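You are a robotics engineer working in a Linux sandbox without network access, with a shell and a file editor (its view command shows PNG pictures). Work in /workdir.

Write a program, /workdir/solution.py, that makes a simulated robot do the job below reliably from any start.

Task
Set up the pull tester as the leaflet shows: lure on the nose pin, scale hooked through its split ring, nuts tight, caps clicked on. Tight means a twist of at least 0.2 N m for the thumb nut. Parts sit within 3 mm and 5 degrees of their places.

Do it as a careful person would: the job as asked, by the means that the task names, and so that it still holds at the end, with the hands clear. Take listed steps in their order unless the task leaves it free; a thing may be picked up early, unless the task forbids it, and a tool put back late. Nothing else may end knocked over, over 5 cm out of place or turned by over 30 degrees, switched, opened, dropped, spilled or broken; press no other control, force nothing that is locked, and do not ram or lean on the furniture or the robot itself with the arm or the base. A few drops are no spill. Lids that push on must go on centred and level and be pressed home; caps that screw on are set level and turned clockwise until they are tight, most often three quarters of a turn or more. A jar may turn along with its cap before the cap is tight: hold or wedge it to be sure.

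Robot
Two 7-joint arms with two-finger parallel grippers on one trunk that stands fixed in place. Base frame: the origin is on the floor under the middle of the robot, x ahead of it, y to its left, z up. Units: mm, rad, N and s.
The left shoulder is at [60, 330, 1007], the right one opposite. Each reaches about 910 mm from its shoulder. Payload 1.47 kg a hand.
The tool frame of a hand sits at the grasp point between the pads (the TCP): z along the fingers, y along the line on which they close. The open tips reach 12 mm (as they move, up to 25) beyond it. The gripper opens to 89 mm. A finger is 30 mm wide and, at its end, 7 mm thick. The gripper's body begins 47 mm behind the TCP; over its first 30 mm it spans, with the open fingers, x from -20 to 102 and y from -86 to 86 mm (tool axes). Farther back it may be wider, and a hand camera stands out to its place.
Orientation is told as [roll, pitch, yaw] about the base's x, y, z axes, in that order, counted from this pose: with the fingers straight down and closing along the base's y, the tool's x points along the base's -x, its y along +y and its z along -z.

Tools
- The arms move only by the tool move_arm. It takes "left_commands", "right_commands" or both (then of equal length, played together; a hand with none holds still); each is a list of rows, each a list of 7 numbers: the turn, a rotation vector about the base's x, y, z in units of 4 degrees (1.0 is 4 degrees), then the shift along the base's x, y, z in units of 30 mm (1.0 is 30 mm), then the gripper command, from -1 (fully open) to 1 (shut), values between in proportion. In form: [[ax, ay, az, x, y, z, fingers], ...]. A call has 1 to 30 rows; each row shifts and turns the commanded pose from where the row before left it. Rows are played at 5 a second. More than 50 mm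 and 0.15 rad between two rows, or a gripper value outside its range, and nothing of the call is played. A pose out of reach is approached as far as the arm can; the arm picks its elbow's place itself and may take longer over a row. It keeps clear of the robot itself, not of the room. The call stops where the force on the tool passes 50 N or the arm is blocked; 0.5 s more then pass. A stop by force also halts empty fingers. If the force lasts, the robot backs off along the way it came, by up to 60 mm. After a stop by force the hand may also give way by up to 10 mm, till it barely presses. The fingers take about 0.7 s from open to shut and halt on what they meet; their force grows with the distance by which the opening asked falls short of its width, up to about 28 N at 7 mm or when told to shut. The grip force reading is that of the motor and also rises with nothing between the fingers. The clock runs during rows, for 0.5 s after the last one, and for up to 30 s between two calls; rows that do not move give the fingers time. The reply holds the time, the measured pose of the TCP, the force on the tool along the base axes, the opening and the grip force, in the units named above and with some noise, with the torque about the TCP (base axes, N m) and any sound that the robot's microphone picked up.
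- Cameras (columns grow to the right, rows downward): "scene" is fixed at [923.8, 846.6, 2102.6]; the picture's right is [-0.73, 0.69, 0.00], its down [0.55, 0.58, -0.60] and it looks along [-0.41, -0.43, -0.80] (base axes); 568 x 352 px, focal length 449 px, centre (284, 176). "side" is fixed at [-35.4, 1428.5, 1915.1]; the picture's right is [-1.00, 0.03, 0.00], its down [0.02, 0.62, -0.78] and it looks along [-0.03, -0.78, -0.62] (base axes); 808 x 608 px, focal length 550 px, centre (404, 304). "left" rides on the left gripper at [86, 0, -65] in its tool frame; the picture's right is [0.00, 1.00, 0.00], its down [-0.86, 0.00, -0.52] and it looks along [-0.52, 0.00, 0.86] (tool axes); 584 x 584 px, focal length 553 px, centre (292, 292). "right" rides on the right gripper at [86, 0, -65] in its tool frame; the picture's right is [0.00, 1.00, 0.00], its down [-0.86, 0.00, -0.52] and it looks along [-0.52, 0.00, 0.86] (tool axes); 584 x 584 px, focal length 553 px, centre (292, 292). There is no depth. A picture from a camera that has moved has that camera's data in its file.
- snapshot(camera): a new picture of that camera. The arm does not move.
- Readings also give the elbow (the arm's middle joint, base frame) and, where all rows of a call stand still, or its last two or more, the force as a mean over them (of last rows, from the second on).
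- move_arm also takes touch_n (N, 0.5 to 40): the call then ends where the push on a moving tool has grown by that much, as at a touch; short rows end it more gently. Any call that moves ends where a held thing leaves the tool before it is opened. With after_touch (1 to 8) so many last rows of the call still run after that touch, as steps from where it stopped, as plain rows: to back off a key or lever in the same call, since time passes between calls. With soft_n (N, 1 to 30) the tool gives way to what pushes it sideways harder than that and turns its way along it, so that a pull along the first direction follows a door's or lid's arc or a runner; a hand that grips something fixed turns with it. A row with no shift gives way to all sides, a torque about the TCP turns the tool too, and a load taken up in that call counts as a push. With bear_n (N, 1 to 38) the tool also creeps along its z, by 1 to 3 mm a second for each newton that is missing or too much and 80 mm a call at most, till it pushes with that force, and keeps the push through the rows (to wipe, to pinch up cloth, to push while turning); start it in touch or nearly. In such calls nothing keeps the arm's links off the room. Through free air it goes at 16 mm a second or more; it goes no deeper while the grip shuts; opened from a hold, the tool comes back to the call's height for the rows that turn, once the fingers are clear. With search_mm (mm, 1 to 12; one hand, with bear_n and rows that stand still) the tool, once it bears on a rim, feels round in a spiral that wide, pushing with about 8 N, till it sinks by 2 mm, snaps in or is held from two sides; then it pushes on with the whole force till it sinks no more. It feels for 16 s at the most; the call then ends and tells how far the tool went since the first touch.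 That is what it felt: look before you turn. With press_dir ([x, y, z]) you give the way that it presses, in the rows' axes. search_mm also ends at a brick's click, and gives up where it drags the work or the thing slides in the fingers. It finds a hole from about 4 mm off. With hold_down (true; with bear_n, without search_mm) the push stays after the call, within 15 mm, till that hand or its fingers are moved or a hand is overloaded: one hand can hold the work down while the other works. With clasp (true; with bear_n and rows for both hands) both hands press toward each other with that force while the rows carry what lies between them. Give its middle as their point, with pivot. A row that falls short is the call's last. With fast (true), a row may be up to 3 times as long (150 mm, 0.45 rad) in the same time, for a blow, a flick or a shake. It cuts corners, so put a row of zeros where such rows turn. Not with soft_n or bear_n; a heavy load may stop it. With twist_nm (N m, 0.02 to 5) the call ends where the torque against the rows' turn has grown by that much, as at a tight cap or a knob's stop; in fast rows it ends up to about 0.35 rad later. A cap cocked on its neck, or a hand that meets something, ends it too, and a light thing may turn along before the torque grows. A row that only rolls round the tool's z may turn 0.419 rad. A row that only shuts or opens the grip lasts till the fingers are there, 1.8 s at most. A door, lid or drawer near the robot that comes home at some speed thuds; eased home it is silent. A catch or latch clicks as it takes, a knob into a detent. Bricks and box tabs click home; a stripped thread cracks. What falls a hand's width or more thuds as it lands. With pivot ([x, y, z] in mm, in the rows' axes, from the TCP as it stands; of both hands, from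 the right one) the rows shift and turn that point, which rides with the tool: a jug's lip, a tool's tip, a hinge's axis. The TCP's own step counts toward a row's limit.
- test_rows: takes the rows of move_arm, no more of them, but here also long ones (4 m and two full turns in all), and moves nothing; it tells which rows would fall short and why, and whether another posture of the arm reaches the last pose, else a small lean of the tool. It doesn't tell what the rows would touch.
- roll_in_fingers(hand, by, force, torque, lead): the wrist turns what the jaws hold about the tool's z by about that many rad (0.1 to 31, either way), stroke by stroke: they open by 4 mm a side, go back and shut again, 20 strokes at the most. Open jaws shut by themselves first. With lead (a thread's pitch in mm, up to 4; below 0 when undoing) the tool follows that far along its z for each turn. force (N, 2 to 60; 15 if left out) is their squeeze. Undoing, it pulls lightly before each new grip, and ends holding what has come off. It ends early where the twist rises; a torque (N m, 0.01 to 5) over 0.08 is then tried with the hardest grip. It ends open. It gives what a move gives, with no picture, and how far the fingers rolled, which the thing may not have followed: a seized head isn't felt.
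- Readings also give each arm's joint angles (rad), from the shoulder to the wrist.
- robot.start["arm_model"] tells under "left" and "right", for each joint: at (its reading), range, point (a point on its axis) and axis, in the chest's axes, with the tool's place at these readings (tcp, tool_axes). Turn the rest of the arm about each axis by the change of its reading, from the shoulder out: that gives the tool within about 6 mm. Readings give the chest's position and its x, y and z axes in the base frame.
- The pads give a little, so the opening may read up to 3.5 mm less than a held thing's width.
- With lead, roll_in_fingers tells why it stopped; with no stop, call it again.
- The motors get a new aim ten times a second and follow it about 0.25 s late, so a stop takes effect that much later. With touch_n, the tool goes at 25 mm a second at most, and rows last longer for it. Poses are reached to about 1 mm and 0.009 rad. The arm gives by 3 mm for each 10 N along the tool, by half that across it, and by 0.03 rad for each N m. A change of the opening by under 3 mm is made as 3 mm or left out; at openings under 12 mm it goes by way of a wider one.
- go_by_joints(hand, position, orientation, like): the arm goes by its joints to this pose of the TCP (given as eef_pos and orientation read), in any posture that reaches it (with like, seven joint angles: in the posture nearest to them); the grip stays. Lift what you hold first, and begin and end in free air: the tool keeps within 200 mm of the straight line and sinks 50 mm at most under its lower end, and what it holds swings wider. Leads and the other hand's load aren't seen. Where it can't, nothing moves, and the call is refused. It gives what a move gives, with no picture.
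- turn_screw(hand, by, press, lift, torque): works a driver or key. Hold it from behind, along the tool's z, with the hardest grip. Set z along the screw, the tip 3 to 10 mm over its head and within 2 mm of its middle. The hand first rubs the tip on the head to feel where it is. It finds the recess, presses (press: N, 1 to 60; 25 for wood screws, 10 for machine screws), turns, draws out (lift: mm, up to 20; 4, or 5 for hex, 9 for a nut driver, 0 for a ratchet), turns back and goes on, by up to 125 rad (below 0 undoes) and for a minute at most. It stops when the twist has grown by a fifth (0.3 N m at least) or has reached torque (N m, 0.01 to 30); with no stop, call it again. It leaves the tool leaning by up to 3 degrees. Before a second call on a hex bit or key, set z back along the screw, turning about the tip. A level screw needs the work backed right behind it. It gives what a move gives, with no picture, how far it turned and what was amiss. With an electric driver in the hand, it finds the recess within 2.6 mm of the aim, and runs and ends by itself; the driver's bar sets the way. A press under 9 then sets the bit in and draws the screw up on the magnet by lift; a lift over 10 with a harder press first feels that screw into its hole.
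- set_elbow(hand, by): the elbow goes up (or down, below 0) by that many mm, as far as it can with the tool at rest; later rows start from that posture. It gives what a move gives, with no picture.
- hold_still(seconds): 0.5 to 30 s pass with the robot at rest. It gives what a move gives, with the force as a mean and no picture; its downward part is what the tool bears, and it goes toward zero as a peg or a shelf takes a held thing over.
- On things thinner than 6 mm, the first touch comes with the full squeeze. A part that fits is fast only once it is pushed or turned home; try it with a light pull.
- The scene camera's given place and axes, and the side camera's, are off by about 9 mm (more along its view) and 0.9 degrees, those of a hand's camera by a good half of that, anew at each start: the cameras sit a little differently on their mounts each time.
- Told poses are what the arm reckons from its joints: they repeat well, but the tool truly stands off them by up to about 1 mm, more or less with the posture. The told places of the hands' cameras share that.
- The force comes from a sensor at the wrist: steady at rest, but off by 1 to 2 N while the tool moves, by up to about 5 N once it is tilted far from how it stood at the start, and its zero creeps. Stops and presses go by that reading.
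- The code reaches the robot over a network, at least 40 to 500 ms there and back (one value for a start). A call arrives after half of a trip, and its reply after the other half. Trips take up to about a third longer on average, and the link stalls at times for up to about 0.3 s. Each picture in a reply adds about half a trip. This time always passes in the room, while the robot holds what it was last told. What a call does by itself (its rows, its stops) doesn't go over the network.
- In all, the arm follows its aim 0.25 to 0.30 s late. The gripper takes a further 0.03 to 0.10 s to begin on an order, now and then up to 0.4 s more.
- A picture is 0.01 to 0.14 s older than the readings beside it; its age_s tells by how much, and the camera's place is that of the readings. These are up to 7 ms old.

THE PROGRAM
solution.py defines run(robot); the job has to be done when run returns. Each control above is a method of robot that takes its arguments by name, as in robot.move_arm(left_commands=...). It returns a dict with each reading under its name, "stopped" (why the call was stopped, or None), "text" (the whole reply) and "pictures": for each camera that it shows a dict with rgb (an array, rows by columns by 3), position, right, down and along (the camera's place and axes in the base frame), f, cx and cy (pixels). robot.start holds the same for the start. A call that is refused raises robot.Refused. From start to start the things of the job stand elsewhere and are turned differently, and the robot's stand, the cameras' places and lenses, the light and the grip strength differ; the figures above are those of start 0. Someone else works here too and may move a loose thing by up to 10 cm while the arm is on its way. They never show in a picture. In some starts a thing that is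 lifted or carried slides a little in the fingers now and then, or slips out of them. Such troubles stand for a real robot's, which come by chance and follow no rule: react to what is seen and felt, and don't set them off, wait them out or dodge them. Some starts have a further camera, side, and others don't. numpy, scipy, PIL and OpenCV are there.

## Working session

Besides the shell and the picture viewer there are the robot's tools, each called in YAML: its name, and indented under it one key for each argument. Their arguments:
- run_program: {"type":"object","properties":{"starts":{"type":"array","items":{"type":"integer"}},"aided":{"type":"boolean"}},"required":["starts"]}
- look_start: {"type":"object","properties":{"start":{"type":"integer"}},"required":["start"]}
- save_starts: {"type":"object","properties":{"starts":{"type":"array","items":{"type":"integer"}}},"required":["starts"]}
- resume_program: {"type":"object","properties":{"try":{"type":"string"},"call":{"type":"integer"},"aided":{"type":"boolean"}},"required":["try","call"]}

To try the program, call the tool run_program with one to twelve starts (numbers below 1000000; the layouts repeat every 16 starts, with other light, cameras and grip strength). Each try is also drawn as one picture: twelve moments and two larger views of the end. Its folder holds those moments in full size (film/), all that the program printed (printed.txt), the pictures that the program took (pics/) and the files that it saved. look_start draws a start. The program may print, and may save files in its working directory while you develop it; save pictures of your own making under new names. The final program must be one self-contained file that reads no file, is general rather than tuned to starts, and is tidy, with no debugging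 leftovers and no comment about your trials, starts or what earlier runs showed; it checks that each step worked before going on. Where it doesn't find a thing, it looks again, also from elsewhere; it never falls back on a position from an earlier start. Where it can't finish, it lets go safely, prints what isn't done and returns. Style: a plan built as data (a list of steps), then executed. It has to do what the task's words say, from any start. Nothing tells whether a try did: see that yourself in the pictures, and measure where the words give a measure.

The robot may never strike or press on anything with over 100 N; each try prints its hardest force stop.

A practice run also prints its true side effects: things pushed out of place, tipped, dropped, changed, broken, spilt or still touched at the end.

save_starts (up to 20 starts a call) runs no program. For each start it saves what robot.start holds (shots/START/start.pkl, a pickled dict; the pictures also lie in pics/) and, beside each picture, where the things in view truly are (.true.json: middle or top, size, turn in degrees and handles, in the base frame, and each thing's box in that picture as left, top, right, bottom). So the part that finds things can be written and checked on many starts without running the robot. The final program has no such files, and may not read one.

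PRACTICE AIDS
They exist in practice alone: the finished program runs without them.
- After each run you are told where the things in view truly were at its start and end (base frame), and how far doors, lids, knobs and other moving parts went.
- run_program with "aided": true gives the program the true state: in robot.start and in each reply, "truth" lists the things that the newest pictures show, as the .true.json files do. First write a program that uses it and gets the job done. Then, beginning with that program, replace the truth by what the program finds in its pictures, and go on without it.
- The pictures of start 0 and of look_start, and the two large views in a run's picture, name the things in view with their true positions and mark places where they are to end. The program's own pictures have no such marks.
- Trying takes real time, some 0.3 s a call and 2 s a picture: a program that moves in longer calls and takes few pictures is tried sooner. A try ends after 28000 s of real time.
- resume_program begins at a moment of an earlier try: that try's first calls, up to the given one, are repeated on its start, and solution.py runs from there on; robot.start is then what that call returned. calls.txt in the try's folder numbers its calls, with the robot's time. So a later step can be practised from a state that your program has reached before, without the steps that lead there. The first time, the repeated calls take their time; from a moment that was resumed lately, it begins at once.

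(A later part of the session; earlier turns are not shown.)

```bash
cd /workdir; cat src/c_vision.py
```

```text
# ---------------------------------------------------------------------------
# Pictures, and fitting shapes to their edges
# ---------------------------------------------------------------------------

CAMERA = pose((86.3, 0, -65), np.stack([EY, -unit([0.8565, 0, 0.516]), unit([-0.516, 0, 0.8565])], 1))
TONES = np.uint8(255 * np.linspace(0, 1, 256) ** 0.65)
ROUGH = ((12, 4), (8, 2.5), (5, 1.5))       # passes of a fit: pixels searched, and pixels of scatter expected
FINE = ((4, 1.2), (3, 0.8))


class Lens:
    """What the pictures have told of one hand: how its camera sits, how far the arm stands off its readings,
    and what colour the grey board has for it."""

    def __init__(self):
        self.mount, self.shift, self.grey = np.zeros(6), np.zeros(3), None


class View:
    """A hand camera's picture."""

    def __init__(self, picture, lens, bias, opening):
        left, _, right = np.linalg.svd(np.stack([picture[key] for key in ('right', 'down', 'along')], 1))
        self.told = pose(picture['position'] - bias, left @ right)
        self.lens, self.own, self.hand = lens, np.zeros(6), finger_shape(round(opening))
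        self.f, self.centre = picture['f'], np.array([picture['cx'], picture['cy']]) - 0.5
        rgb = np.ascontiguousarray(picture['rgb'], np.uint8)
        self.size = np.array(rgb.shape[1::-1])
        self.tones = cv2.GaussianBlur(TONES[rgb], (0, 0), 0.8)
        self.small = cv2.resize(rgb, None, fx=0.5, fy=0.5, interpolation=cv2.INTER_AREA)
        self.colours = None
        self.locate()

    def locate(self):
        self.T = stepped(stepped(shifted(self.told, self.lens.shift), self.lens.mount), self.own)
        self.eye, self.back = self.T[:3, 3], inv(self.T)
        self.tool = shifted(self.told, self.lens.shift) @ inv(CAMERA)

    def project(self, points):
        local = apply(self.back, points)
        return local[..., :2] / np.maximum(local[..., 2:], 20) * self.f + self.centre

    def inside(self, pixels, margin=0):
        return ((pixels > margin) & (pixels < self.size - 1 - margin)).all(-1)

    def hidden(self, points, things):
        hidden, rays = np.zeros(len(points), bool), unit(points - self.eye)
        for shape, T in [(self.hand, self.tool)] + [(thing.shape, thing.T) for thing in things]:
            toward = T[:3, 3] - self.eye
            near = np.flatnonzero((rays @ toward) ** 2 > toward @ toward - shape.radius ** 2)
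            if len(near):
                hidden[near] |= shape.hides(-toward @ T[:3, :3], (points[near] - T[:3, 3]) @ T[:3, :3])
        return hidden

    def cover(self, solids, T, grow):
        """Where these solids lie in the small picture."""
        mask = np.zeros(self.small.shape[:2], np.uint8)
        for corners, _ in solids:
            outline = np.clip(self.project(apply(T, corners)) / 2, -4000, 4000).astype(np.int32)
            cv2.fillConvexPoly(mask, cv2.convexHull(outline), 1)
        return cv2.dilate(mask, np.ones((2 * grow + 1,) * 2, np.uint8)) > 0

    def fingers(self, grow):
        return self.cover(self.hand.solids, self.tool, grow)


class Edges:
    """The steps in a picture's colour that lie near the edges of a thing."""

    def __init__(self, view, thing, others, reach, lying=True):
        points, tangents, weights = thing.shape.edges(apply(inv(thing.T), view.eye))
        placed = apply(thing.T, points)
        if lying:
            weights = weights * np.where(placed[:, 2] < apply(thing.T, thing.shape.hull)[:, 2].min() + 1.2, 0.15, 1)
        keep = np.flatnonzero((weights > 0) & view.inside(view.project(placed), reach + 3))
        keep = keep[~view.hidden(placed[keep], [thing] + [other for other in others if other is not thing])]
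        self.view, self.thing, self.points, self.weights = view, thing, points[keep], weights[keep]
        self.pixels = view.project(placed[keep])
        along = unit(view.project(apply(thing.T, points[keep] + 0.1 * tangents[keep])) - self.pixels)
        self.normals = along[:, ::-1] * [1, -1]
        self.places = self.strengths = np.zeros((0, 4))
        if len(keep):
            self.scan(along, reach)

    def scan(self, along, reach):
        steps = np.arange(-reach - 1, reach + 1.1, 0.5)
        lines = self.pixels[:, None] + self.normals[:, None] * steps[:, None]
        profile = sum(cv2.remap(self.view.tones, np.float32(lines + along[:, None] * aside), None,
                                cv2.INTER_CUBIC).astype(np.float32) for aside in (-1.5, 0, 1.5)) / 3
        slope = norm(profile[:, 3:] - profile[:, :-3]) / 1.5
        peaks = slope[:, 1:-1] * ((slope[:, 1:-1] > slope[:, :-2]) & (slope[:, 1:-1] >= slope[:, 2:]))
        rows, best = np.arange(len(lines))[:, None], np.argsort(-peaks, 1)[:, :4]
        before, top, after = (slope[rows, best + i] for i in range(3))
        between = np.clip((before - after) / np.minimum(before - 2 * top + after, -1e-6), -1, 1)
        self.places = steps[best + 2] + 0.25 + 0.25 * between
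        strengths = np.maximum(peaks[rows, best] - 1.5, 0)
        self.strengths = strengths / (strengths + 6)

    def misses(self, scatter):
        """For each point: by how many pixels the picture's edge lies off it, and how sure that edge is."""
        moved = self.view.project(apply(self.thing.T, self.points)) - self.pixels
        misses = self.places - (moved * self.normals).sum(1)[:, None]
        fits = self.strengths * np.exp(-0.5 * (misses / scatter) ** 2)
        total = fits.sum(1)
        return (fits * misses).sum(1) / (total + 1e-9), (fits * self.strengths).sum(1) / (total + 0.08)

    def slopes(self):
        """The points, and the pixels by which each moves across its edge for a mm along the base's axes."""
        placed, T = apply(self.thing.T, self.points), self.view.T
        local = apply(inv(T), placed)
        inward = -(self.normals * local[:, :2]).sum(1) / local[:, 2]
        return placed, np.column_stack([self.normals, inward]) * (self.view.f / local[:, 2:]) @ T[:3, :3].T


def fit(views, spreads, others, passes, axes=np.eye(3), lying=True, cameras=False):
    """Moves things till their edges lie on those of the pictures.

    spreads tells for each thing how far it may be off: mm along and rad about `axes`.
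    With `cameras`, the lenses and the place of each view are corrected too."""
    blocks = dict(spreads)
    moved = {thing: np.zeros(6) for thing in spreads}
    for view in views if cameras else ():
        blocks.update({view: [0.35] * 3 + [0.001] * 3, (view.lens, 'mount'): [7] * 3 + [0.015] * 3,
                       (view.lens, 'shift'): [0.8] * 3})
        moved.update({view: view.own, (view.lens, 'mount'): view.lens.mount, (view.lens, 'shift'): view.lens.shift})
    ends = np.cumsum([len(spread) for spread in blocks.values()])
    columns = {key: np.arange(end - len(blocks[key]), end) for key, end in zip(blocks, ends)}
    spread = np.concatenate(list(blocks.values())).astype(float)
    for reach, scatter in passes:
        found = [Edges(view, thing, others, reach, lying) for view in views for thing in spreads]
        for _ in range(3):
            matrix = np.eye(len(spread))
            vector = -np.concatenate([moved[key] for key in blocks]) / spread
            for edges in found:
                view, thing = edges.view, edges.thing
                misses, sure = edges.misses(scatter)
                points, slopes = edges.slopes()
                rows = {thing: np.hstack([slopes @ axes, np.cross(points - thing.middle, slopes) @ axes])}
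                if cameras:
                    R, arms = view.T[:3, :3], points - view.eye
                    rows[view] = rows[view.lens, 'mount'] = -np.hstack([slopes @ R, np.cross(arms, slopes) @ R])
                    rows[view.lens, 'shift'] = -slopes
                used = np.concatenate([columns[key] for key in rows])
                jacobian = np.hstack(list(rows.values())) * spread[used]
                weights = sure * edges.weights
                weights = weights / math.sqrt(1 + weights.sum() / 10) / max(0.6, scatter / 2) ** 2
                matrix[np.ix_(used, used)] += jacobian.T @ (jacobian * weights[:, None])
                vector[used] += jacobian.T @ (weights * misses)
            change = np.linalg.solve(matrix, vector) * spread
            for key in blocks:
                moved[key] += change[columns[key]]
            for thing in spreads:
                step = change[columns[thing]]
                thing.T = shifted(turned(thing.T, axes @ step[3:], thing.middle), axes @ step[:3])
            for view in views if cameras else ():
                view.locate()


def register(view, things, reach=24):
    """Turns a view till the edges of these things lie on those of its picture, however far off they were."""
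    found = [Edges(view, thing, things, 3) for thing in things]
    pixels, normals, weights = (np.concatenate([getattr(edges, name) for edges in found])
                                for name in ('pixels', 'normals', 'weights'))
    if (weights > 0.5).sum() < 100:
        return
    down, right = np.gradient(np.float32(cv2.resize(view.tones, view.small.shape[1::-1])), axis=(0, 1))
    ways, (u, v) = np.rint(np.arctan2(normals[:, 1], normals[:, 0]) * 8 / PI) % 8, (pixels / 2).astype(int).T
    score = 0
    for way in range(8):
        slope = norm(right * math.cos(way * PI / 8) + down * math.sin(way * PI / 8))
        strength, marks = slope / (slope + 8), np.zeros(slope.shape, np.float32)
        np.add.at(marks, (v, u), weights * (ways == way))
        strength = cv2.GaussianBlur(strength, (0, 0), 1.2) - cv2.GaussianBlur(strength, (0, 0), 5)
        score += cv2.matchTemplate(np.pad(strength, reach), marks, cv2.TM_CCORR)
    v, u = 2 * (np.array(np.unravel_index(score.argmax(), score.shape)) - reach) / view.f
    view.own[3:5] += (v, -u)
    view.locate()


def calibrate(views, things, passes, rounds):
    """Fits these level things and the cameras to each other, till the cameras stay as they are."""
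    for _ in range(rounds):
        before = np.array([view.lens.mount for view in views])
        for view in views:
            register(view, things)
        fit(views, dict.fromkeys(things, [6, 6, 3, 1e-4, 1e-4, 0.03]), things, passes, cameras=True)
        if np.abs(before - [view.lens.mount for view in views]).max() < 0.3:
            break


def support(views, thing, others):
    """How much of the thing's edges the pictures bear out, and how much of them should show."""
    found = [Edges(view, thing, others, 3, lying=False) for view in views]
    return (sum(edges.misses(0.7)[1] @ edges.weights for edges in found), sum(edges.weights.sum() for edges in found))
```

```bash
cd /workdir; cat src/d_search.py
```

```text
# ---------------------------------------------------------------------------
# Finding things by their colours
# ---------------------------------------------------------------------------

# Against the board's grey, as logarithms: lightness, red over green, green over blue; then the spread of each.
COLOURS = {
    'wood': [(0.0, 0.28, 0.40, 0.3, 0.045, 0.06), (-0.35, 0.37, 0.47, 0.5, 0.06, 0.09)],
    'grey': [(0.0, 0.0, 0.0, 0.25, 0.035, 0.035)],
    'blue': [(-0.2, -0.10, -0.11, 0.25, 0.05, 0.05)],
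    'cloth': [(-0.45, -0.42, -0.10, 0.35, 0.12, 0.07)],
    'white': [(0.9, 0.0, 0.05, 0.2, 0.05, 0.06), (0.3, 0.06, 0.11, 0.4, 0.04, 0.05)],
    'black': [(-1.3, 0.04, 0.03, 0.45, 0.08, 0.09), (-1.4, 0.17, 0.19, 0.35, 0.07, 0.08)],
    'steel': [(-0.8, -0.1, -0.1, 0.5, 0.15, 0.15), (0.6, 0.0, 0.0, 0.5, 0.05, 0.06), (-0.1, 0.06, 0.08, 0.45, 0.06, 0.08)],
    'paper': [(0.45, 0.10, 0.14, 0.3, 0.05, 0.05), (-0.9, -0.02, 0.02, 0.45, 0.12, 0.14)],
    'red': [(-0.65, 1.53, 0.12, 0.4, 0.18, 0.08)],
    'orange': [(0.2, 0.76, 0.54, 0.2, 0.11, 0.09), (-0.3, 0.93, 0.74, 0.45, 0.09, 0.13)],
    'amber': [(-0.4, 0.64, 0.78, 0.35, 0.13, 0.17), (-0.55, 0.74, 1.1, 0.35, 0.09, 0.18)],
    'brass': [(-0.3, 0.40, 1.2, 0.4, 0.06, 0.2), (0.85, 0.0, 0.6, 0.2, 0.06, 0.3),
              (0.45, 0.18, 1.08, 0.25, 0.12, 0.2), (-1.1, 0.42, 1.05, 0.35, 0.13, 0.32)],
    'dial': [(0.6, 0.14, 0.6, 0.2, 0.07, 0.15), (0.2, 0.27, 0.98, 0.3, 0.08, 0.16), (-0.6, 0.35, 1.0, 0.5, 0.1, 0.3)],
    'yellow': [(0.3, 0.25, 1.15, 0.2, 0.08, 0.22), (-0.25, 0.35, 1.37, 0.45, 0.06, 0.18)],
    'belly': [(-0.25, 0.21, 0.8, 0.35, 0.16, 0.14), (-1.0, 0.1, 0.45, 0.6, 0.15, 0.28)],
    'back': [(-1.3, -0.22, 0.39, 0.45, 0.2, 0.18), (-1.5, 0.0, 0.1, 0.5, 0.1, 0.1)],
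}
SHINY = ('brass', 'dial', 'steel')
TABLE_HEIGHT = 740.0
WORKSPACE = ((700, 0), (420, 850))


def colour_odds(view, room):
    """For each colour, a picture of the log odds (within -2 and 2) that a pixel has it."""
    if view.colours is None:
        r, g, b = np.log(np.float32(view.small / view.lens.grey + 0.08)).transpose(2, 0, 1)
        features = ((r + g + b) / 3, r - g, g - b)
        likely = {name: sum(np.exp(-0.5 * sum(((f - m) / s) ** 2 for f, m, s in zip(features, row[:3], row[3:])))
                            / math.prod(row[3:]) for row in rows) / len(rows) for name, rows in COLOURS.items()}
        board, bed = (np.float32(view.cover(thing.shape.solids, thing.T, 2)) for thing in (room.board, room.bed))
        common = {'wood': 1, 'grey': board, 'blue': bed, 'cloth': 0.3 * (1 - board)}
        shares = {name: likely[name] * common.get(name, 0.04) for name in COLOURS}
        total = sum(shares.values())
        view.colours = {name: np.float16(np.clip(np.log((likely[name] + 0.01) / (total - shares[name] + 1)), -2, 2))
                        for name in COLOURS}
        for name in SHINY:
            view.colours[name][(view.small.min(-1) > 175) & (r + g + b > 1.5) & (view.colours[name] < 1)] = 1
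        view.colours['any'] = np.zeros(r.shape, np.float16)
    return view.colours


class Grid:
    """Square cells on the table."""

    def __init__(self, middle, half, cell):
        self.origin, self.cell = np.subtract(middle[:2], half), cell
        self.shape = tuple(int(2 * h / cell) + 1 for h in half)

    def points(self, z):
        cells = np.indices(self.shape).transpose(1, 2, 0)
        return np.dstack([self.origin + cells * self.cell, np.full(self.shape, z)])

    def index(self, points):
        cells = np.rint((points[..., :2] - self.origin) / self.cell).astype(int)
        return np.clip(cells[..., 0], 0, self.shape[0] - 1), np.clip(cells[..., 1], 0, self.shape[1] - 1)

    def chart(self, views, pictures, z):
        """The mean of the views' pictures over the level z, and where it is known; the last channel weighs them."""
        points = self.points(z)
        total = sum(cv2.remap(picture, np.float32(view.project(points) / 2 - 0.25), None, cv2.INTER_LINEAR)
                    for view, picture in zip(views, pictures))
        return total[..., :-1] / np.maximum(total[..., -1:], 1), np.minimum(total[..., -1], 1)


class Ground(Grid):
    """The height of the table and of these things on it."""

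    def __init__(self, table, things):
        super().__init__(*WORKSPACE, 1.0)
        self.table, self.grown = table, {0: np.full(self.shape, table, np.float32)}
        for thing in things:
            for corners, planes in thing.shape.solids:
                self.add(apply(thing.T, corners), planes @ inv(thing.T))
            wires = apply(thing.T, thing.shape.rounds[:, :3])
            np.maximum.at(self.grown[0], self.index(wires), wires[:, 2])

    def add(self, corners, planes):
        cells = np.column_stack(self.index(corners))
        low, high = cells.min(0), cells.max(0) + 1
        inside = np.zeros(high - low, np.uint8)
        cv2.fillConvexPoly(inside, cv2.convexHull(np.int32(cells - low)[:, ::-1]), 1)
        x, y = (self.origin[i] + np.arange(low[i], high[i]) for i in range(2))
        top = np.min([-(a * x[:, None] + b * y + d) / c for a, b, c, d in planes if c > 0.2], axis=0)
        window = self.grown[0][low[0]:high[0], low[1]:high[1]]
        np.maximum(window, inside * np.clip(top, corners[:, 2].min(), corners[:, 2].max()), out=window)

    def height(self, points, grow=0):
        """The height under the points, with all outlines grown (or shrunk) by so many mm."""
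        if grow not in self.grown:
            self.grown[grow] = (cv2.dilate if grow > 0 else cv2.erode)(self.grown[0], disc(abs(grow)))
        return self.grown[grow][self.index(points)]

    def gap(self, points, grow=0):
        """By how much the lowest of the points (last axis but one) clears the ground."""
        return (points[..., 2] - self.height(points, grow)).min(-1)

    def space(self, room):
        """For each cell, how far the bare table or the bare board reaches around it."""
        if 'space' not in self.grown:
            bare = cv2.erode(np.uint8(room.bare), disc(4))[room.grid.index(self.points(0))]
            levels = (bare & (np.abs(self.grown[0] - z) < 0.5) for z in (room.table, room.table + BOARD_THICKNESS))
            self.grown['space'] = sum(cv2.distanceTransform(level, cv2.DIST_L2, 3) for level in levels)
        return self.grown['space']

    def drop(self, points, poses, grow=-4):
        return shifted(poses, -self.gap(apply(poses, points), grow)[..., None] * EZ)


def disc(radius):
    return cv2.getStructuringElement(cv2.MORPH_ELLIPSE, (2 * radius + 1,) * 2)


def slide(chart, template):
    return cv2.filter2D(np.float32(chart), -1, np.float32(template), borderType=cv2.BORDER_CONSTANT)


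def find_board(views):
    """The pose of the board, which with the bed on it is the one large thing that is not the table's warm colour."""
    grid, pictures = Grid(*WORKSPACE, 4.0), []
    for view in views:
        warmth = np.log((view.small[..., 0] + 6.0) / (view.small[..., 2] + 6.0))
        shown = ~view.fingers(6)
        cold = np.clip(np.percentile(warmth[shown], 85) - warmth, 0, 1)
        pictures.append(np.float32(np.dstack([cold * shown, shown])))
    cold, known = grid.chart(views, pictures, TABLE_HEIGHT + 15)
    best, cells = (0, None), Grid((0, 0), (280, 400), grid.cell).points(0)
    for yaw in np.radians(np.arange(-24, 25, 3)):
        local = cells @ rot(yaw * EZ)
        on_board = (np.abs(local[..., :2]) < (120, 350)).all(-1)
        on_bed = (np.abs(local - BED_ON_BOARD)[..., :2] < (50, 180)).all(-1)
        template = 0.66 * on_board + 0.3 * on_bed
        gain = 2 * slide(cold[..., 0], template) - slide(known, template ** 2)
        share = gain.max() / (template ** 2).sum()
        if share > best[0]:
            place = grid.points(TABLE_HEIGHT + BOARD_THICKNESS)[np.unravel_index(gain.argmax(), gain.shape)]
            best = (share, pose(place, rot(yaw * EZ)))
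    return best[1] if best[0] > 0.45 else None


def board_grey(views, board, bed):
    points = apply(board.T, board.shape.patches[(board.shape.colours == 'grey') & (board.shape.patches[:, 5] > 0), :3])
    samples = []
    for view in views:
        pixels = view.project(points)
        u, v = (pixels[view.inside(pixels, 10) & ~view.hidden(points, [bed])] / 2).astype(int).T
        samples.append(view.small[v, u])
    return np.median(np.vstack(samples), axis=0)


class Room:
    """All that has been found: the furniture of the job, the parts, and the stretch of table that parts may lie on."""

    def __init__(self, board, bed):
        self.board, self.bed, self.things = board, bed, [board, bed]
        self.table = board.T[2, 3] - BOARD_THICKNESS
        self.grid = Grid(*WORKSPACE, 4.0)
        self.bare = np.ones(self.grid.shape, bool)

    def without(self, thing):
        return [other for other in self.things if other is not thing]

    def fixed(self):
        return [thing for thing in self.things if thing.home is not None or not thing.kind.holds]

    def loose(self):
        return [thing for thing in self.things if thing.home is None and thing.kind.holds]

    def level(self):
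        """Takes the heights of board, table and leaflet from the bed, whose edges are the sharpest."""
        self.table = self.bed.T[2, 3] - BED_THICKNESS - BOARD_THICKNESS
        for thing in self.without(self.bed):
            thing.T[2, 3] = self.table + BOARD_THICKNESS * (thing is self.board)

    def add_leaflet(self, views):
        behind = self.board.T @ pose([(255, y, -BOARD_THICKNESS) for y in (-120, 0, 120)])
        leaflet = Thing(LEAFLET, Search(LEAFLET, views, self, []).climb(behind, 22, 0.06, 0, 11)[0])
        fit(views, {leaflet: [5, 5, 0.01, 1e-4, 1e-4, 0.03]}, self.things, ROUGH)
        self.things.append(leaflet)

    def chart_table(self, views):
        """Keeps the board and the wood around it, and so leaves out the floor, the wall and large things."""
        pictures = []
        for view in views:
            shown = ~np.any([view.fingers(2)] + [view.cover(thing.shape.solids, thing.T, 2) for thing in self.fixed()], 0)
            pictures.append(np.float32(np.dstack([(colour_odds(view, self)['wood'] > 0) * shown, shown])))
        wood = self.grid.chart(views, pictures, self.table)[0][..., 0] > 0.4
        wood = cv2.morphologyEx(np.uint8(wood), cv2.MORPH_OPEN, disc(2)) > 0
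        on_board = (np.abs(apply(inv(self.board.T), self.grid.points(0))[..., :2]) < (135, 365)).all(-1)
        self.bare = cv2.erode(cv2.morphologyEx(np.uint8(wood | on_board), cv2.MORPH_CLOSE, disc(12)), disc(1)) > 0

    def off_table(self, view):
        v, u = np.indices(view.small.shape[:2]) * 2 + 0.5
        rays = np.dstack([u - view.centre[0], v - view.centre[1], np.full(u.shape, view.f)]) @ view.T[:3, :3].T
        hits = view.eye + rays * (self.table - view.eye[2]) / np.minimum(rays[..., 2:], -1)
        return ~self.bare[self.grid.index(hits)]


class Search:
    """What some views say about where a part of one kind may be, the other things being where they are."""

    def __init__(self, kind, views, room, others):
        self.kind, self.room, self.others = kind, room, others
        self.ground = Ground(room.table, [thing for thing in room.fixed() if thing in others])
        self.names, codes = np.unique(kind.shape.colours, return_inverse=True)
        self.random = np.random.default_rng(0)
        areas, count = kind.shape.patches[:, 6], 2000 if kind is LEAFLET else 240
        picked = np.searchsorted(np.cumsum(areas), (np.arange(count) + self.random.random(count)) / count * areas.sum())
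        self.patches, self.codes, self.area = kind.shape.patches[picked], codes[picked], areas.sum() / count
        self.pictures = {view: self.evidence(view) for view in views}

    def evidence(self, view):
        """The odds for each of the part's colours, and as last channel how much a pixel counts."""
        odds = colour_odds(view, self.room)
        picture = np.float32(np.dstack([odds[name] for name in self.names] + [odds['any'] + 1]))
        for thing in self.others:
            if thing.kind is not BOARD and view.inside(view.project(thing.middle), -400):
                taken = view.cover(thing.shape.solids[thing.kind is BED:], thing.T, 2)
                if thing in self.room.fixed() and thing.kind is not LEAFLET:
                    theirs = np.max([odds[name][taken] for name in set(thing.shape.colours) - {'any'}], axis=0)
                    taken[taken] = theirs > picture[taken, :-1][:, self.names != 'any'].max(-1) - 1
                picture[taken] = np.append(np.full(len(self.names), -0.1), 0.2)
        picture[view.fingers(2) | self.room.off_table(view)] = 0
        picture[[0, -1]] = picture[:, [0, -1]] = 0
        return picture

    def seeing(self, points):
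        return [view for view in self.pictures if view.inside(view.project(points), 5).any()]

    def weigh(self, poses):
        """For each pose: the mean odds over what shows, the area that a view shows, and the share that is seen."""
        points = apply(poses, self.patches[:, :3])
        normals = self.patches[:, 3:6] @ np.swapaxes(poses[..., :3, :3], -1, -2)
        odds, area, looks = np.zeros((3,) + points.shape[:-1])
        for view in self.seeing(points[..., ::24, :]):
            facing = np.maximum(dot(normals, unit(view.eye - points)), 0) * self.area
            u, v = np.moveaxis(np.clip(view.project(points) / 2 + 0.25, 0, view.size // 2 - 1).astype(int), -1, 0)
            counts = self.pictures[view][v, u, -1]
            odds += self.pictures[view][v, u, self.codes] * facing
            area += counts * facing
            looks += counts
        odds, area = dot(odds, 1 / np.maximum(looks, 1)), dot(area, 1 / np.maximum(looks, 1))
        return odds / np.maximum(area, 1), area, np.minimum(looks, 1).mean(-1)

    def score(self, poses):
        odds, area, _ = self.weigh(poses)
        return np.sqrt(area) * (odds - 1 + np.cos(self.kind.leaning(poses)))

    def climb(self, poses, shift, turn, tilt, rounds):
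        """Improves each pose by trying many near it, and nearer with each round. Returns them best first."""
        parents = np.repeat(poses[:, None], 4, axis=1)
        for narrow in 0.75 ** np.arange(rounds):
            tried = np.tile(parents, (1, 9, 1, 1))
            steps = self.random.normal(size=tried.shape[:2] + (6,)) * narrow * [shift, shift, 0, tilt, tilt, turn]
            steps *= self.random.random(steps.shape) < 0.6
            steps[:, :4] = 0
            tried = shifted(turned(tried, steps[..., 3:], apply(tried, self.kind.middle)), steps[..., :3])
            tried = self.ground.drop(self.kind.shape.skin, tried)
            scores = self.score(tried)
            parents = np.take_along_axis(tried, np.argsort(-scores, axis=1)[:, :4, None, None], axis=1)
        return parents[np.argsort(-scores.max(1)), 0]

    def guesses(self, middle, half):
        """The part lying in each of its ways, turned to fit best, at the strongest patches of its telling colours."""
        kind, grid = self.kind, Grid(middle, half, 4.0)
        telling = ~np.isin(self.names, ('any', 'steel'))
        marked = self.patches[telling[self.codes], :3]
        anchor, size = marked.mean(0), norm(marked.std(0))
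        pictures = [np.dstack([np.maximum(picture[..., :-1][..., telling].max(-1), 0), picture[..., -1]])
                    for picture in self.pictures.values()]
        chart = grid.chart(self.pictures, pictures, self.room.table + 20)[0][..., 0]
        heat = cv2.GaussianBlur(chart, (0, 0), 0.6 * size / grid.cell, borderType=cv2.BORDER_CONSTANT)
        peaks = np.argwhere((heat == cv2.dilate(heat, disc(4))) & (heat > max(0.08, 0.3 * heat.max())))
        found = []
        for peak in sorted(peaks, key=lambda peak: -heat[tuple(peak)])[:5]:
            R = rot(np.outer(np.arange(24) * PI / 12, EZ)) @ np.array(kind.rests)[:, None]
            poses = self.ground.drop(kind.shape.skin, pose(np.append(grid.origin + grid.cell * peak, 0) - R @ anchor, R))
            scores = self.score(poses)
            found += [(row.max(), turns[row.argmax()]) for row, turns in zip(scores, poses)]
        return np.array([T for _, T in sorted(found, key=lambda pair: -pair[0])[:8]]).reshape(-1, 4, 4)

    def rested(self, T):
        """The pose that the part tips into from this one, its middle staying over the same spot."""
        turns = np.arange(13) * 2.4
        ways = np.column_stack([np.cos(turns), np.sin(turns), 0 * turns]) * (turns > 0)[:, None]
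        angle = 0.06
        for _ in range(30):
            tried = self.ground.drop(self.kind.shape.cloud, turned(T, angle * ways, apply(T, self.kind.middle)), -1)
            best = (apply(tried, self.kind.middle)[:, 2] + 0.02 * (turns > 0)).argmin()
            T, angle, ways = tried[best], angle * (1 if best else 0.5), ways @ rot(0.3 * EZ)
            if angle < 0.01:
                break
        return T

    def sharpen(self, T, passes, resting):
        """The part fitted to the edges near that pose, with marks for the fit."""
        thing = Thing(self.kind, self.rested(self.kind.levelled(T)) if resting else T)
        views = self.seeing(apply(T, thing.shape.hull))
        flat = resting and self.kind.leaning(thing.T) < 0.04
        if flat:
            thing.T = self.ground.drop(thing.shape.cloud, self.kind.levelled(thing.T), -1)
        rise, tilt = (0.2, 0.002) if flat else (0.7, 0.04) if resting else (2, 0.1)
        fit(views, {thing: [3, 3, rise, tilt, tilt, 0.2]}, self.others, passes)
        borne, due = support(views, thing, self.others)
        odds, area, thing.seen = self.weigh(thing.T)
        cloud = apply(thing.T, thing.shape.cloud)
        afloat = max(self.ground.gap(cloud, -1), -self.ground.gap(cloud, -4))
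        thing.odds, thing.borne = odds, borne / max(due, 1)
        thing.merit = (((1 + 0.06 * resting) * borne - 0.33 * due) / max(len(views), 1) + 0.015 * odds * area
                       - 2 * np.clip(afloat - 1, 0, 3) + 2 * thing.T[2, 2])
        return thing

    def settle(self, poses):
        """The best of these poses and of others turned from it, or None if it does not look like the part."""
        def best_of(poses, ways, *rivals):
            things = [self.sharpen(T, ROUGH[1:] + FINE, resting) for T in poses for resting in ways]
            return max(things + list(rivals), key=operator.attrgetter('merit'))

        best = best_of(poses, (False, True))
        if best.odds > 0.2 and (self.kind.leaning(best.T) > 0.04 or best.borne < 0.55):
            best = best_of([best.T @ shake for shake in self.kind.shakes], [False], best)
        best = best_of([best.T @ twin for twin in self.kind.twins], [self.kind.leaning(best.T) < 0.04], best)
        best = best_of([best.T], (False, True), best)
        return best if best.odds > 0.3 and best.borne > 0.25 else None

    def find(self, middle, half, known=()):
        poses = self.guesses(middle, half)
        if len(poses):
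            poses = self.climb(self.climb(poses, 6, 0.2, 0.2, 3)[:4], 3, 0.12, 0.15, 8)
            scores = self.score(poses)
            poses = poses[scores >= scores[0] - 0.3 * abs(scores[0])]
        poses = [*poses, *known]
        return self.settle(poses) if poses else None


def confirm(thing, view, room):
    """Whether one more view shows the part where its earlier views did; if so, it is fitted to them all."""
    others, again = room.without(thing), Thing(thing.kind, thing.T)
    tilt = 0.03 if thing.kind.leaning(thing.T) > 0.02 else 0.002
    fit(thing.views + [view], {again: [1, 1, 0.3, tilt, tilt, 0.02]}, others, ROUGH[1:] + FINE)
    fit([view], {again: [0.5, 0.5, 0.1, 0.002, 0.002, 0.005]}, others, ROUGH[2:] + FINE)
    borne, due = support([view], again, others)
    odds = Search(thing.kind, [view], room, others).weigh(again.T)[0]
    thing.T = again.T
    return odds > 0 and borne > 0.15 * due


def find_in_hand(view, thing, others):
    """The pose of a held part, which may have slid or turned between the pads."""
    axes, pads = view.tool[:3, :3], apply(view.tool, 16 * EZ)
    slides = [(0, 0, 0)] + [(x * i, z * i, turn * i) for x, z, turn in ((4, 0, 0), (0, 4, 0), (0, 0, 0.15)) for i in SIDES]
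    free = 0.05 if thing.kind is LURE else 0.008
    found = []
    for x, z, turn in slides:
        guess = Thing(thing.kind, shifted(turned(thing.T, axes @ (0, turn, 0), pads), axes @ (x, 0, z)))
        fit([view], {guess: [1.5, 0.4, 1.5, free, 0.03, free]}, others, ROUGH + FINE, axes, lying=False)
        borne, due = support([view], guess, others)
        found.append(((borne - 0.2 * due) * (1 if x or z or turn else 1.15), guess.T))
    return max(found, key=operator.itemgetter(0))[1]
```

```bash
cd /workdir; cat dev/hooks.py dev/mk.py dev/rp.py dev/off.py dev/x dev/ed.py
```

```text
# ===== development hooks =====
import pickle as _pk, time as _tm, sys as _sys, os as _os, traceback as _tb
np.set_printoptions(precision=2, suppress=True, linewidth=200); cv2.setNumThreads(1)
_NAMES={'lure cradle':CRADLE,'striped pike lure':LURE,'clamp bridge':BRIDGE,'pull lever':LEVER,'brass spring scale':SCALE,'grooved guard post':POST,'amber guard':GUARD,'thumb nut':NUT,'pivot cap':PIVOT_CAP,'peg cap':PEG_CAP,'pull tester bed':BED,'tester board':BOARD,'pull tester leaflet':LEAFLET}
_KINDS={k.name:k for k in _NAMES.values()}
class _D: log=None; n=0; t=0; truth=[]; job=None; views=[]; events=[]; depth=0; sb=0; failed=0; t0=_tm.time()
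def _say(*a):
    _D.log.write('%d %.0fs %.0fc '%(_D.n,_D.t,_tm.process_time())+' '*_D.depth+' '.join(map(str,a))+'\n'); _D.log.flush()
def _cmp(th):
    h=th.shape.hull; c=apply(th.T,(h.max(0)+h.min(0))/2); L=[t for t in _D.truth if _NAMES.get(t['name']) is th.kind]
    tilt=np.degrees(np.arccos(np.clip(th.T[2,2],-1,1))); s='%s at %s tilt %.1f'%(th.kind.name,c.round(1),tilt)
    if not L: return s
    t=min(L,key=lambda t:norm(c-t['centre'])); ax=th.T[:3,1]; dy=(np.degrees(np.arctan2(-ax[1],-ax[0]))-t['yaw']+180)%360-180
    if len(th.kind.spins)==2: dy=(dy+90)%180-90
    if th.kind.round or t['tilt']>60: dy=0
    d=c-t['centre']; bad=norm(d)>2.2 or abs(tilt-t['tilt'])>4 or abs(dy)>3
    return s+' /%s err %s dyaw %.0f'%(t['tilt'],d.round(1),dy)+(' BAD' if bad else '')
class _Robot:
    def __init__(s,r): s.r=r; s.start=r.start; s.Refused=r.Refused
    def __getattr__(s,name):
        def f(**k):
            if _D.t>_MAXT+150 or _tm.time()-_D.t0>_MAXREAL: raise SystemError('dev: out of time')
            try: out=getattr(s.r,name)(**k)
            except s.r.Refused as e: _say('REFUSED',name,e); raise
            _D.n+=1; _D.t=out.get('time',_D.t)
            if name=='snapshot':
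                _D.truth=out.get('truth') or []; _D.pic=out['pictures'][k['camera']]
            else:
                h=k.get('hand') or ('left' if 'left_commands' in k else 'right'); opt={a:b for a,b in k.items() if a in('touch_n','bear_n','twist_nm')}
                extra=' / '.join(l for l in out['text'].split('\n') if not l.startswith(('left','right','chest','time')))
                _D.calls.write('%d %s %s %s n%d %s %s %s F%s M%s w%s %s %s\n'%(_D.n,_D.t,name[:2],h[0],len(k.get(h+'_commands',[])),opt or '',out[h+'_eef_pos'],out[h+'_orientation'],out[h+'_contact_force'],out[h+'_ft_torque'],out[h+'_gripper_width'],out[h+'_finger_force'],extra[:330])); _D.calls.flush()
                if 'bear_n' in k or any(w in extra.lower() for w in('click','thud','crack','sound','hear','micro')) or (out['stopped'] and not opt): _say('  >',extra[:260])
            return out
        return f
def _state(job):
    r=job.room
    return dict(n=_D.n,lens=[(a.lens.mount.copy(),a.lens.shift.copy(),a.lens.grey,a.biases[:],a.opening) for a in job.arms],tight=set(job.finished),
      things=r and [(t.kind.name,t.T.copy(),t.home) for t in r.things],bare=r and np.packbits(r.bare),table=r and r.table,
      parts={k:r.things.index(t) for k,t in job.parts.items() if t in r.things})
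def _restore(job,s):
    for a,(m,sh,g,b,o) in zip(job.arms,s['lens']): a.lens.mount,a.lens.shift,a.lens.grey,a.biases,a.opening=m.copy(),sh.copy(),g,b[:],o
    th=[Thing(_KINDS[k],T.copy()) for k,T,_ in s['things']]
    for t,(_,_,h) in zip(th,s['things']): t.home=h
    job.room=r=Room(th[0],th[1]); r.things=th; r.table=s['table']; r.bare=np.unpackbits(s['bare'])[:r.bare.size].reshape(r.bare.shape)>0
    job.parts={k:th[i] for k,i in s['parts'].items()}; job.finished=set(s['tight'])
def _event(what,**k):
    _pk.dump(dict(what=what,state=_state(_D.job),truth=_D.truth,**k),_D.ev); _D.ev.flush()
def _wrap(cls,name,before=None,after=None):
    f=getattr(cls,name) if cls else globals()[name]
    def g(*a,**k):
        c=before(*a,**k) if before else None
        out=f(*a,**k)
        if after: after(out,c,*a,**k)
        return out
    setattr(cls,name,g) if cls else globals().__setitem__(name,g)
def _looked(v,c,arm):
    v.n=_D.n; p=_D.pic
    _pk.dump(dict(what='view',n=_D.n,arm=arm.name,pic={k:x for k,x in p.items() if k!='rgb'},png=cv2.imencode('.png',np.ascontiguousarray(p['rgb']))[1],bias=p['position']-v.told[:3,3],w=float(arm.read('gripper_width')),truth=_D.truth),_D.ev); _D.ev.flush()
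def _lean(T): return np.degrees(np.arccos(np.clip(-T[2,2],-1,1)))*np.sign(T[2,0]+1e-6)
def _err(job,th,step):
    g=job.place(step,th.T); return 'off %s %s'%((th.middle-apply(g,th.kind.middle)).round(1),np.degrees(offset(g,th.T)[3:]).round(1))
def _install():
    _wrap(Arm,'look',after=_looked)
    _wrap(Job,'survey',after=lambda o,c,j:[_say('lens',[np.r_[a.lens.mount[:3],a.lens.mount[3:]*1e3,a.lens.shift].round(1) for a in j.arms],'bed',j.room.bed.T[:3,3],'missing',[k.name for k in j.missing()])])
    _wrap(Job,'gather',before=lambda j,v,*a:(j.missing() and _event('gather',views=[x.n for x in v],args=a),len(j.room.things))[1],after=lambda o,c,j,*a:[_say('found',t.kind.name,t.middle.round(),'tilt %.0f %.1f/%.2f'%(np.degrees(np.arccos(np.clip(t.T[2,2],-1,1))),t.odds,t.borne)) for t in j.room.things[c:]])
    def step0(j,s): _D.step=s; _event('step',step=s.name); _say('=====',s.name)
    _wrap(Job,'carry_out',before=step0)
    _wrap(Job,'refit',before=lambda j,t,v,m,h:(_event('refit',thing=j.room.things.index(t),views=[x.n for x in v],args=(m,h)),t.middle)[1],after=lambda o,c,j,t,*a:_say('refit',_cmp(t),'moved %.1f'%norm(t.middle-c)) if o else _say('LOST',t.kind.name,c.round()))
    _wrap(Job,'refit_bed',before=lambda j,v:j.room.bed.T.copy(),after=lambda o,c,j,v:norm(offset(c,j.room.bed.T)*[1,1,1,0,0,150])>.6 and _say('bed moved',offset(c,j.room.bed.T)[[0,1,2,5]]*[1,1,1,57],'now',j.room.bed.T[:3,3]))
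    _wrap(Job,'locate',after=lambda t,c,j,s:norm(t.middle-apply(j.place(s),t.kind.middle))<20 and _say('sits?',_err(j,t,s)))
    _wrap(None,'plan_carry',before=lambda a,t,*r:_event('plan',thing=_D.job.room.things.index(t),step=_D.step.name),after=lambda c,_,a,t,*r:_say('carry',c.arm.name,'w',c.width,'lean %.0f>%.0f'%(_lean(c.tool),_lean(c.end@c.grasp)),'tip',apply(c.grasp,fingertip(c.width)*EZ).round(1),'last' if c.last else 'via %s tilt %.0f'%(c.end[:3,3].round(),np.degrees(np.arccos(np.clip(c.end[2,2],-1,1))))))
    _wrap(Twister,'__init__',after=lambda _,c,o,*a:_say('strokes',o.arm.name,'lean %.0f'%_lean(o.grasp),'span %.0f'%np.degrees(o.span),'tip',apply(o.grasp,fingertip(25)*EZ).round(1)))
    _wrap(Twister,'stroke',after=lambda o,c,t,m:(o[1] or m>.3) and _say('stroke %.2f'%m,'%.2f'%o[0],o[1]))
    _wrap(Twister,'test',after=lambda o,c,t:_say('test %.2f'%o))
    _wrap(None,'choose_push',after=lambda o,c,*a:_say('push',o[0].name,'lean %.0f'%_lean(o[1])))
    _wrap(None,'confirm',before=lambda t,v,r:(_event('confirm',thing=r.things.index(t),views=[x.n for x in t.views+[v]]),t.T.copy())[1],after=lambda o,c,t,*a:(not o or norm(t.T[:3,3]-c[:3,3])>.7) and _say('confirm',o,(t.T[:3,3]-c[:3,3]).round(1)))
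    _wrap(None,'find_in_hand',before=lambda v,t,o:_event('hand',thing=_D.job.room.things.index(t),views=[v.n],step=_D.step.name))
    def load(o,c,j,arm):
        t=arm.held; d=apply(arm.grip,t.kind.middle)-apply(c,t.kind.middle); _say('load slid',d.round(1),np.degrees(rotvec(arm.grip[:3,:3]@c[:3,:3].T)).round(1),_err(j,t,_D.step))
    _wrap(Job,'check_load',before=lambda j,a:a.grip.copy(),after=load)
    init=Setback.__init__
    def sb(s,*a): _say('SETBACK',*a); _D.sb+=1; init(s,*a)
    Setback.__init__=sb
    loc=Job.locate
    def loc2(j,s):
        if _D.sb>=_MAXSB: raise Impasse('dev: too many setbacks')
        if _D.t>_MAXT: raise Impasse('dev: time')
        return loc(j,s)
    Job.locate=loc2
    co=Job.carry_out
    def co2(j,s):
        _D.sb=0
        try: co(j,s)
        except Impasse as e:
            _say('FAILED',s.name,e); _D.failed+=1
            if _D.failed>=3 or s.name in('cradle','lever'): raise
    Job.carry_out=co2
_run=run
def run(robot):
    _D.log=open('mylog.txt','w'); _D.calls=open('mycalls.txt','w'); _D.ev=open('events.pkl','wb'); _install()
    init=Job.__init__
    def new(s,r):
        init(s,r); _D.job=s
        if _RESUME:
            st=_pk.loads(_RESUME); _restore(s,st); _D.n=st['n']; s.survey=lambda:None
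            del PLAN[:[x.name for x in PLAN].index(st['step'])]
    Job.__init__=new
    _say('cwd',_os.getcwd(),robot.start['left_eef_pos'])
    skip=_SKIP.get(round(float(robot.start['left_eef_pos'][0]),1),_SKIP.get(0,()))
    PLAN[:]=[x for x in PLAN if x.name not in skip]
    try: _run(_Robot(robot))
    except Exception: _say(_tb.format_exc()); raise
    _say('END')
_RESUME=None; _MAXSB=3; _MAXT=1500; _MAXREAL=2400; _SKIP={}
"""mk.py [final | RUN STEP]: writes solution.py"""
import os,sys,pickle; sys.path.insert(0,'/workdir/dev'); import build
def events(run):
    f=open(f'/workdir/runs/{run}/events.pkl','rb')
    while True:
        try: yield pickle.load(f)
        except Exception: return
if __name__=='__main__':
    src=build.src
    if sys.argv[1:]!=['final']: src+=open('/workdir/dev/hooks.py').read()
    src+=os.environ.get('X','')+'\n' if os.environ.get('X') else ''
    if len(sys.argv)>2:
        e=[e for e in events(sys.argv[1]) if e['what']=='step' and e['step']==sys.argv[2]][0]; st=dict(e['state'],step=sys.argv[2])
        src+='_RESUME=%r\n'%pickle.dumps(st); print('resume at call',st['n'])
    open('/workdir/solution.py','w').write(src); compile(src,'solution.py','exec')
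"""offline replay helpers"""
from off import *
import sol,mk,glob
exec(open('/workdir/dev/hooks.py').read().split('def _event')[0])
class Run:
    def __init__(s,run,upto=10**9):
        if isinstance(run,int): run=os.path.basename(glob.glob('/workdir/runs/%03d_*'%run)[0])
        s.V={}; s.E=[]
        for e in mk.events(run):
            if e['what']=='view':
                s.V[e['n']]=e
                if e['n']>upto: break
            else: s.E.append(e)
    def ev(s,what,n,i=0): return [e for e in s.E if e['what']==what and e['state']['n']==n][i]
    def job(s,e):
        class R: Refused=KeyError; start={'chest position':np.array([0,0,1006.9])}
        j=Job(R); _restore(j,e['state']); _D.truth=e['truth']; s.j=j; return j
    def view(s,n,j=None):
        e=s.V[n]; j=j or s.j; rgb=cv2.imdecode(e['png'],1)
        v=View(dict(e['pic'],rgb=rgb),j.arms[e['arm']=='right'].lens,e['bias'],e['w']); v.rgb=rgb; v.n=n; v.truth=e['truth']; return v
    def load(s,what,n,i=0):
        e=s.ev(what,n,i); j=s.job(e); V=[s.view(k) for k in e.get('views',[])]
        return e,j,V,(j.room.things[e['thing']] if 'thing' in e else None)
cmp=_cmp; D=_D
def show(ims,f='/tmp/o.png',cols=3):
    while len(ims)%cols and len(ims)>cols: ims=ims+[ims[0]*0]
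    cv2.imwrite(f,np.vstack([np.hstack(ims[i:i+cols]) for i in range(0,len(ims),cols)]))
def recal(run,upto=10**9):
    """run with the current calibration; returns r, redo"""
    import t9
    r=Run(run,upto); f='/tmp/cal_%s.pkl'%run
    if not os.path.exists(f):
        j,_,_=t9.survey(r,False); pickle.dump(([a.lens for a in j.arms],j.room.table),open(f,'wb'))
    lens,table=pickle.load(open(f,'rb'))
    def redo(what,n,i=0):
        e=r.ev(what,n,i); j=r.job(e)
        for a,l in zip(j.arms,lens): a.lens=l
        j.room.bed.T[2,3]=table+24; j.room.board.T[2,3]=table+10; j.room.table=table
        V=[r.view(k) for k in e['views']]; j.refit_bed(V); D.truth=list({(t['name'],tuple(t['centre'])):t for v in V for t in v.truth}.values())
        return e,j,V,j.room.things[e['thing']]
    return r,redo
import os,sys; os.environ['OMP_NUM_THREADS']='1'; os.environ['OPENBLAS_NUM_THREADS']='1'
sys.path.insert(0,'/workdir/dev'); import build
from sol import *
import pickle,time
from mont import mont
from base import rpy2R
np.set_printoptions(precision=2,suppress=True,linewidth=170); cv2.setNumThreads(1)
NAMES={'lure cradle':CRADLE,'striped pike lure':LURE,'clamp bridge':BRIDGE,'pull lever':LEVER,'brass spring scale':SCALE,'grooved guard post':POST,'amber guard':GUARD,'thumb nut':NUT,'pivot cap':PIVOT_CAP,'peg cap':PEG_CAP,'pull tester bed':BED,'tester board':BOARD,'pull tester leaflet':LEAFLET}
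def bbc(k): h=k.shape.hull; return (h.max(0)+h.min(0))/2
def loadsv(f):
    L=[r for r in pickle.load(open(f,'rb')) if r['cam'] in('left','right')]
    lens={h:Lens() for h in('left','right')}; V=[]; tr={}
    for h in lens:
        B=[r['pic']['position']-apply(pose(r['read'][h+'_eef_pos'],rpy2R(r['read'][h+'_orientation'])),CAMERA[:3,3]) for r in L if r['cam']==h]
        lens[h].bias=np.median(B,0) if B else 0
    for r in L:
        h=r['cam']; v=View(r['pic'],lens[h],lens[h].bias,r['read'][h+'_gripper_width']); v.tag=r['tag']; v.side=h; v.rgb=r['pic']['rgb']; V.append(v)
        for t in r['truth'] or []: tr[t['name'],tuple(t['centre'])]=t
    return V,lens,list(tr.values())
def truething(t):
    k=NAMES[t['name']]; R=rot(np.radians(t['yaw']+90)*EZ); th=Thing(k,pose(t['centre']-R@bbc(k),R)); th.t=t; return th
def draw(v,things,center=None,half=146,size=400,others=None,lying=True):
    im=TONES[v.rgb][...,::-1].copy(); zoom=size/2/half
    c=np.array([291.5,291.5]) if center is None else v.project(np.array(center,float))
    M=np.array([[zoom,0,zoom*(half-c[0])],[0,zoom,zoom*(half-c[1])]],float)
    out=cv2.warpAffine(im,M,(size,size),flags=cv2.INTER_CUBIC if zoom>1 else cv2.INTER_AREA)
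    for th in things:
        e=Edges(v,th,others or things,3,lying)
        for uv,s in zip(e.pixels@M[:,:2].T+M[:,2],e.misses(.7)[1]): cv2.circle(out,tuple(int(x) for x in uv*16),10,(0,255,0) if s>.2 else (255,0,255),-1,cv2.LINE_AA,4)
    return out
#!/bin/bash
# x [timeout] < script
cd /workdir/dev; f=$(mktemp /tmp/xXXXX.py); (echo "import sys; sys.path.insert(0,'/workdir/dev')"; echo "from rp import *"; cat) > $f; timeout ${1:-500} python3 $f; rm $f
def sub(f,a,b):
    f='/workdir/src/'+f+'.py'; s=open(f).read(); assert s.count(a)==1,(f,s.count(a),a); open(f,'w').write(s.replace(a,b))
def between(f,a,b,new):
    f='/workdir/src/'+f+'.py'; s=open(f).read(); assert s.count(a)==1,(f,s.count(a),a); i=s.index(a); j=s.index(b,i+1) if b else len(s); open(f,'w').write(s[:i]+new+s[j:])
```

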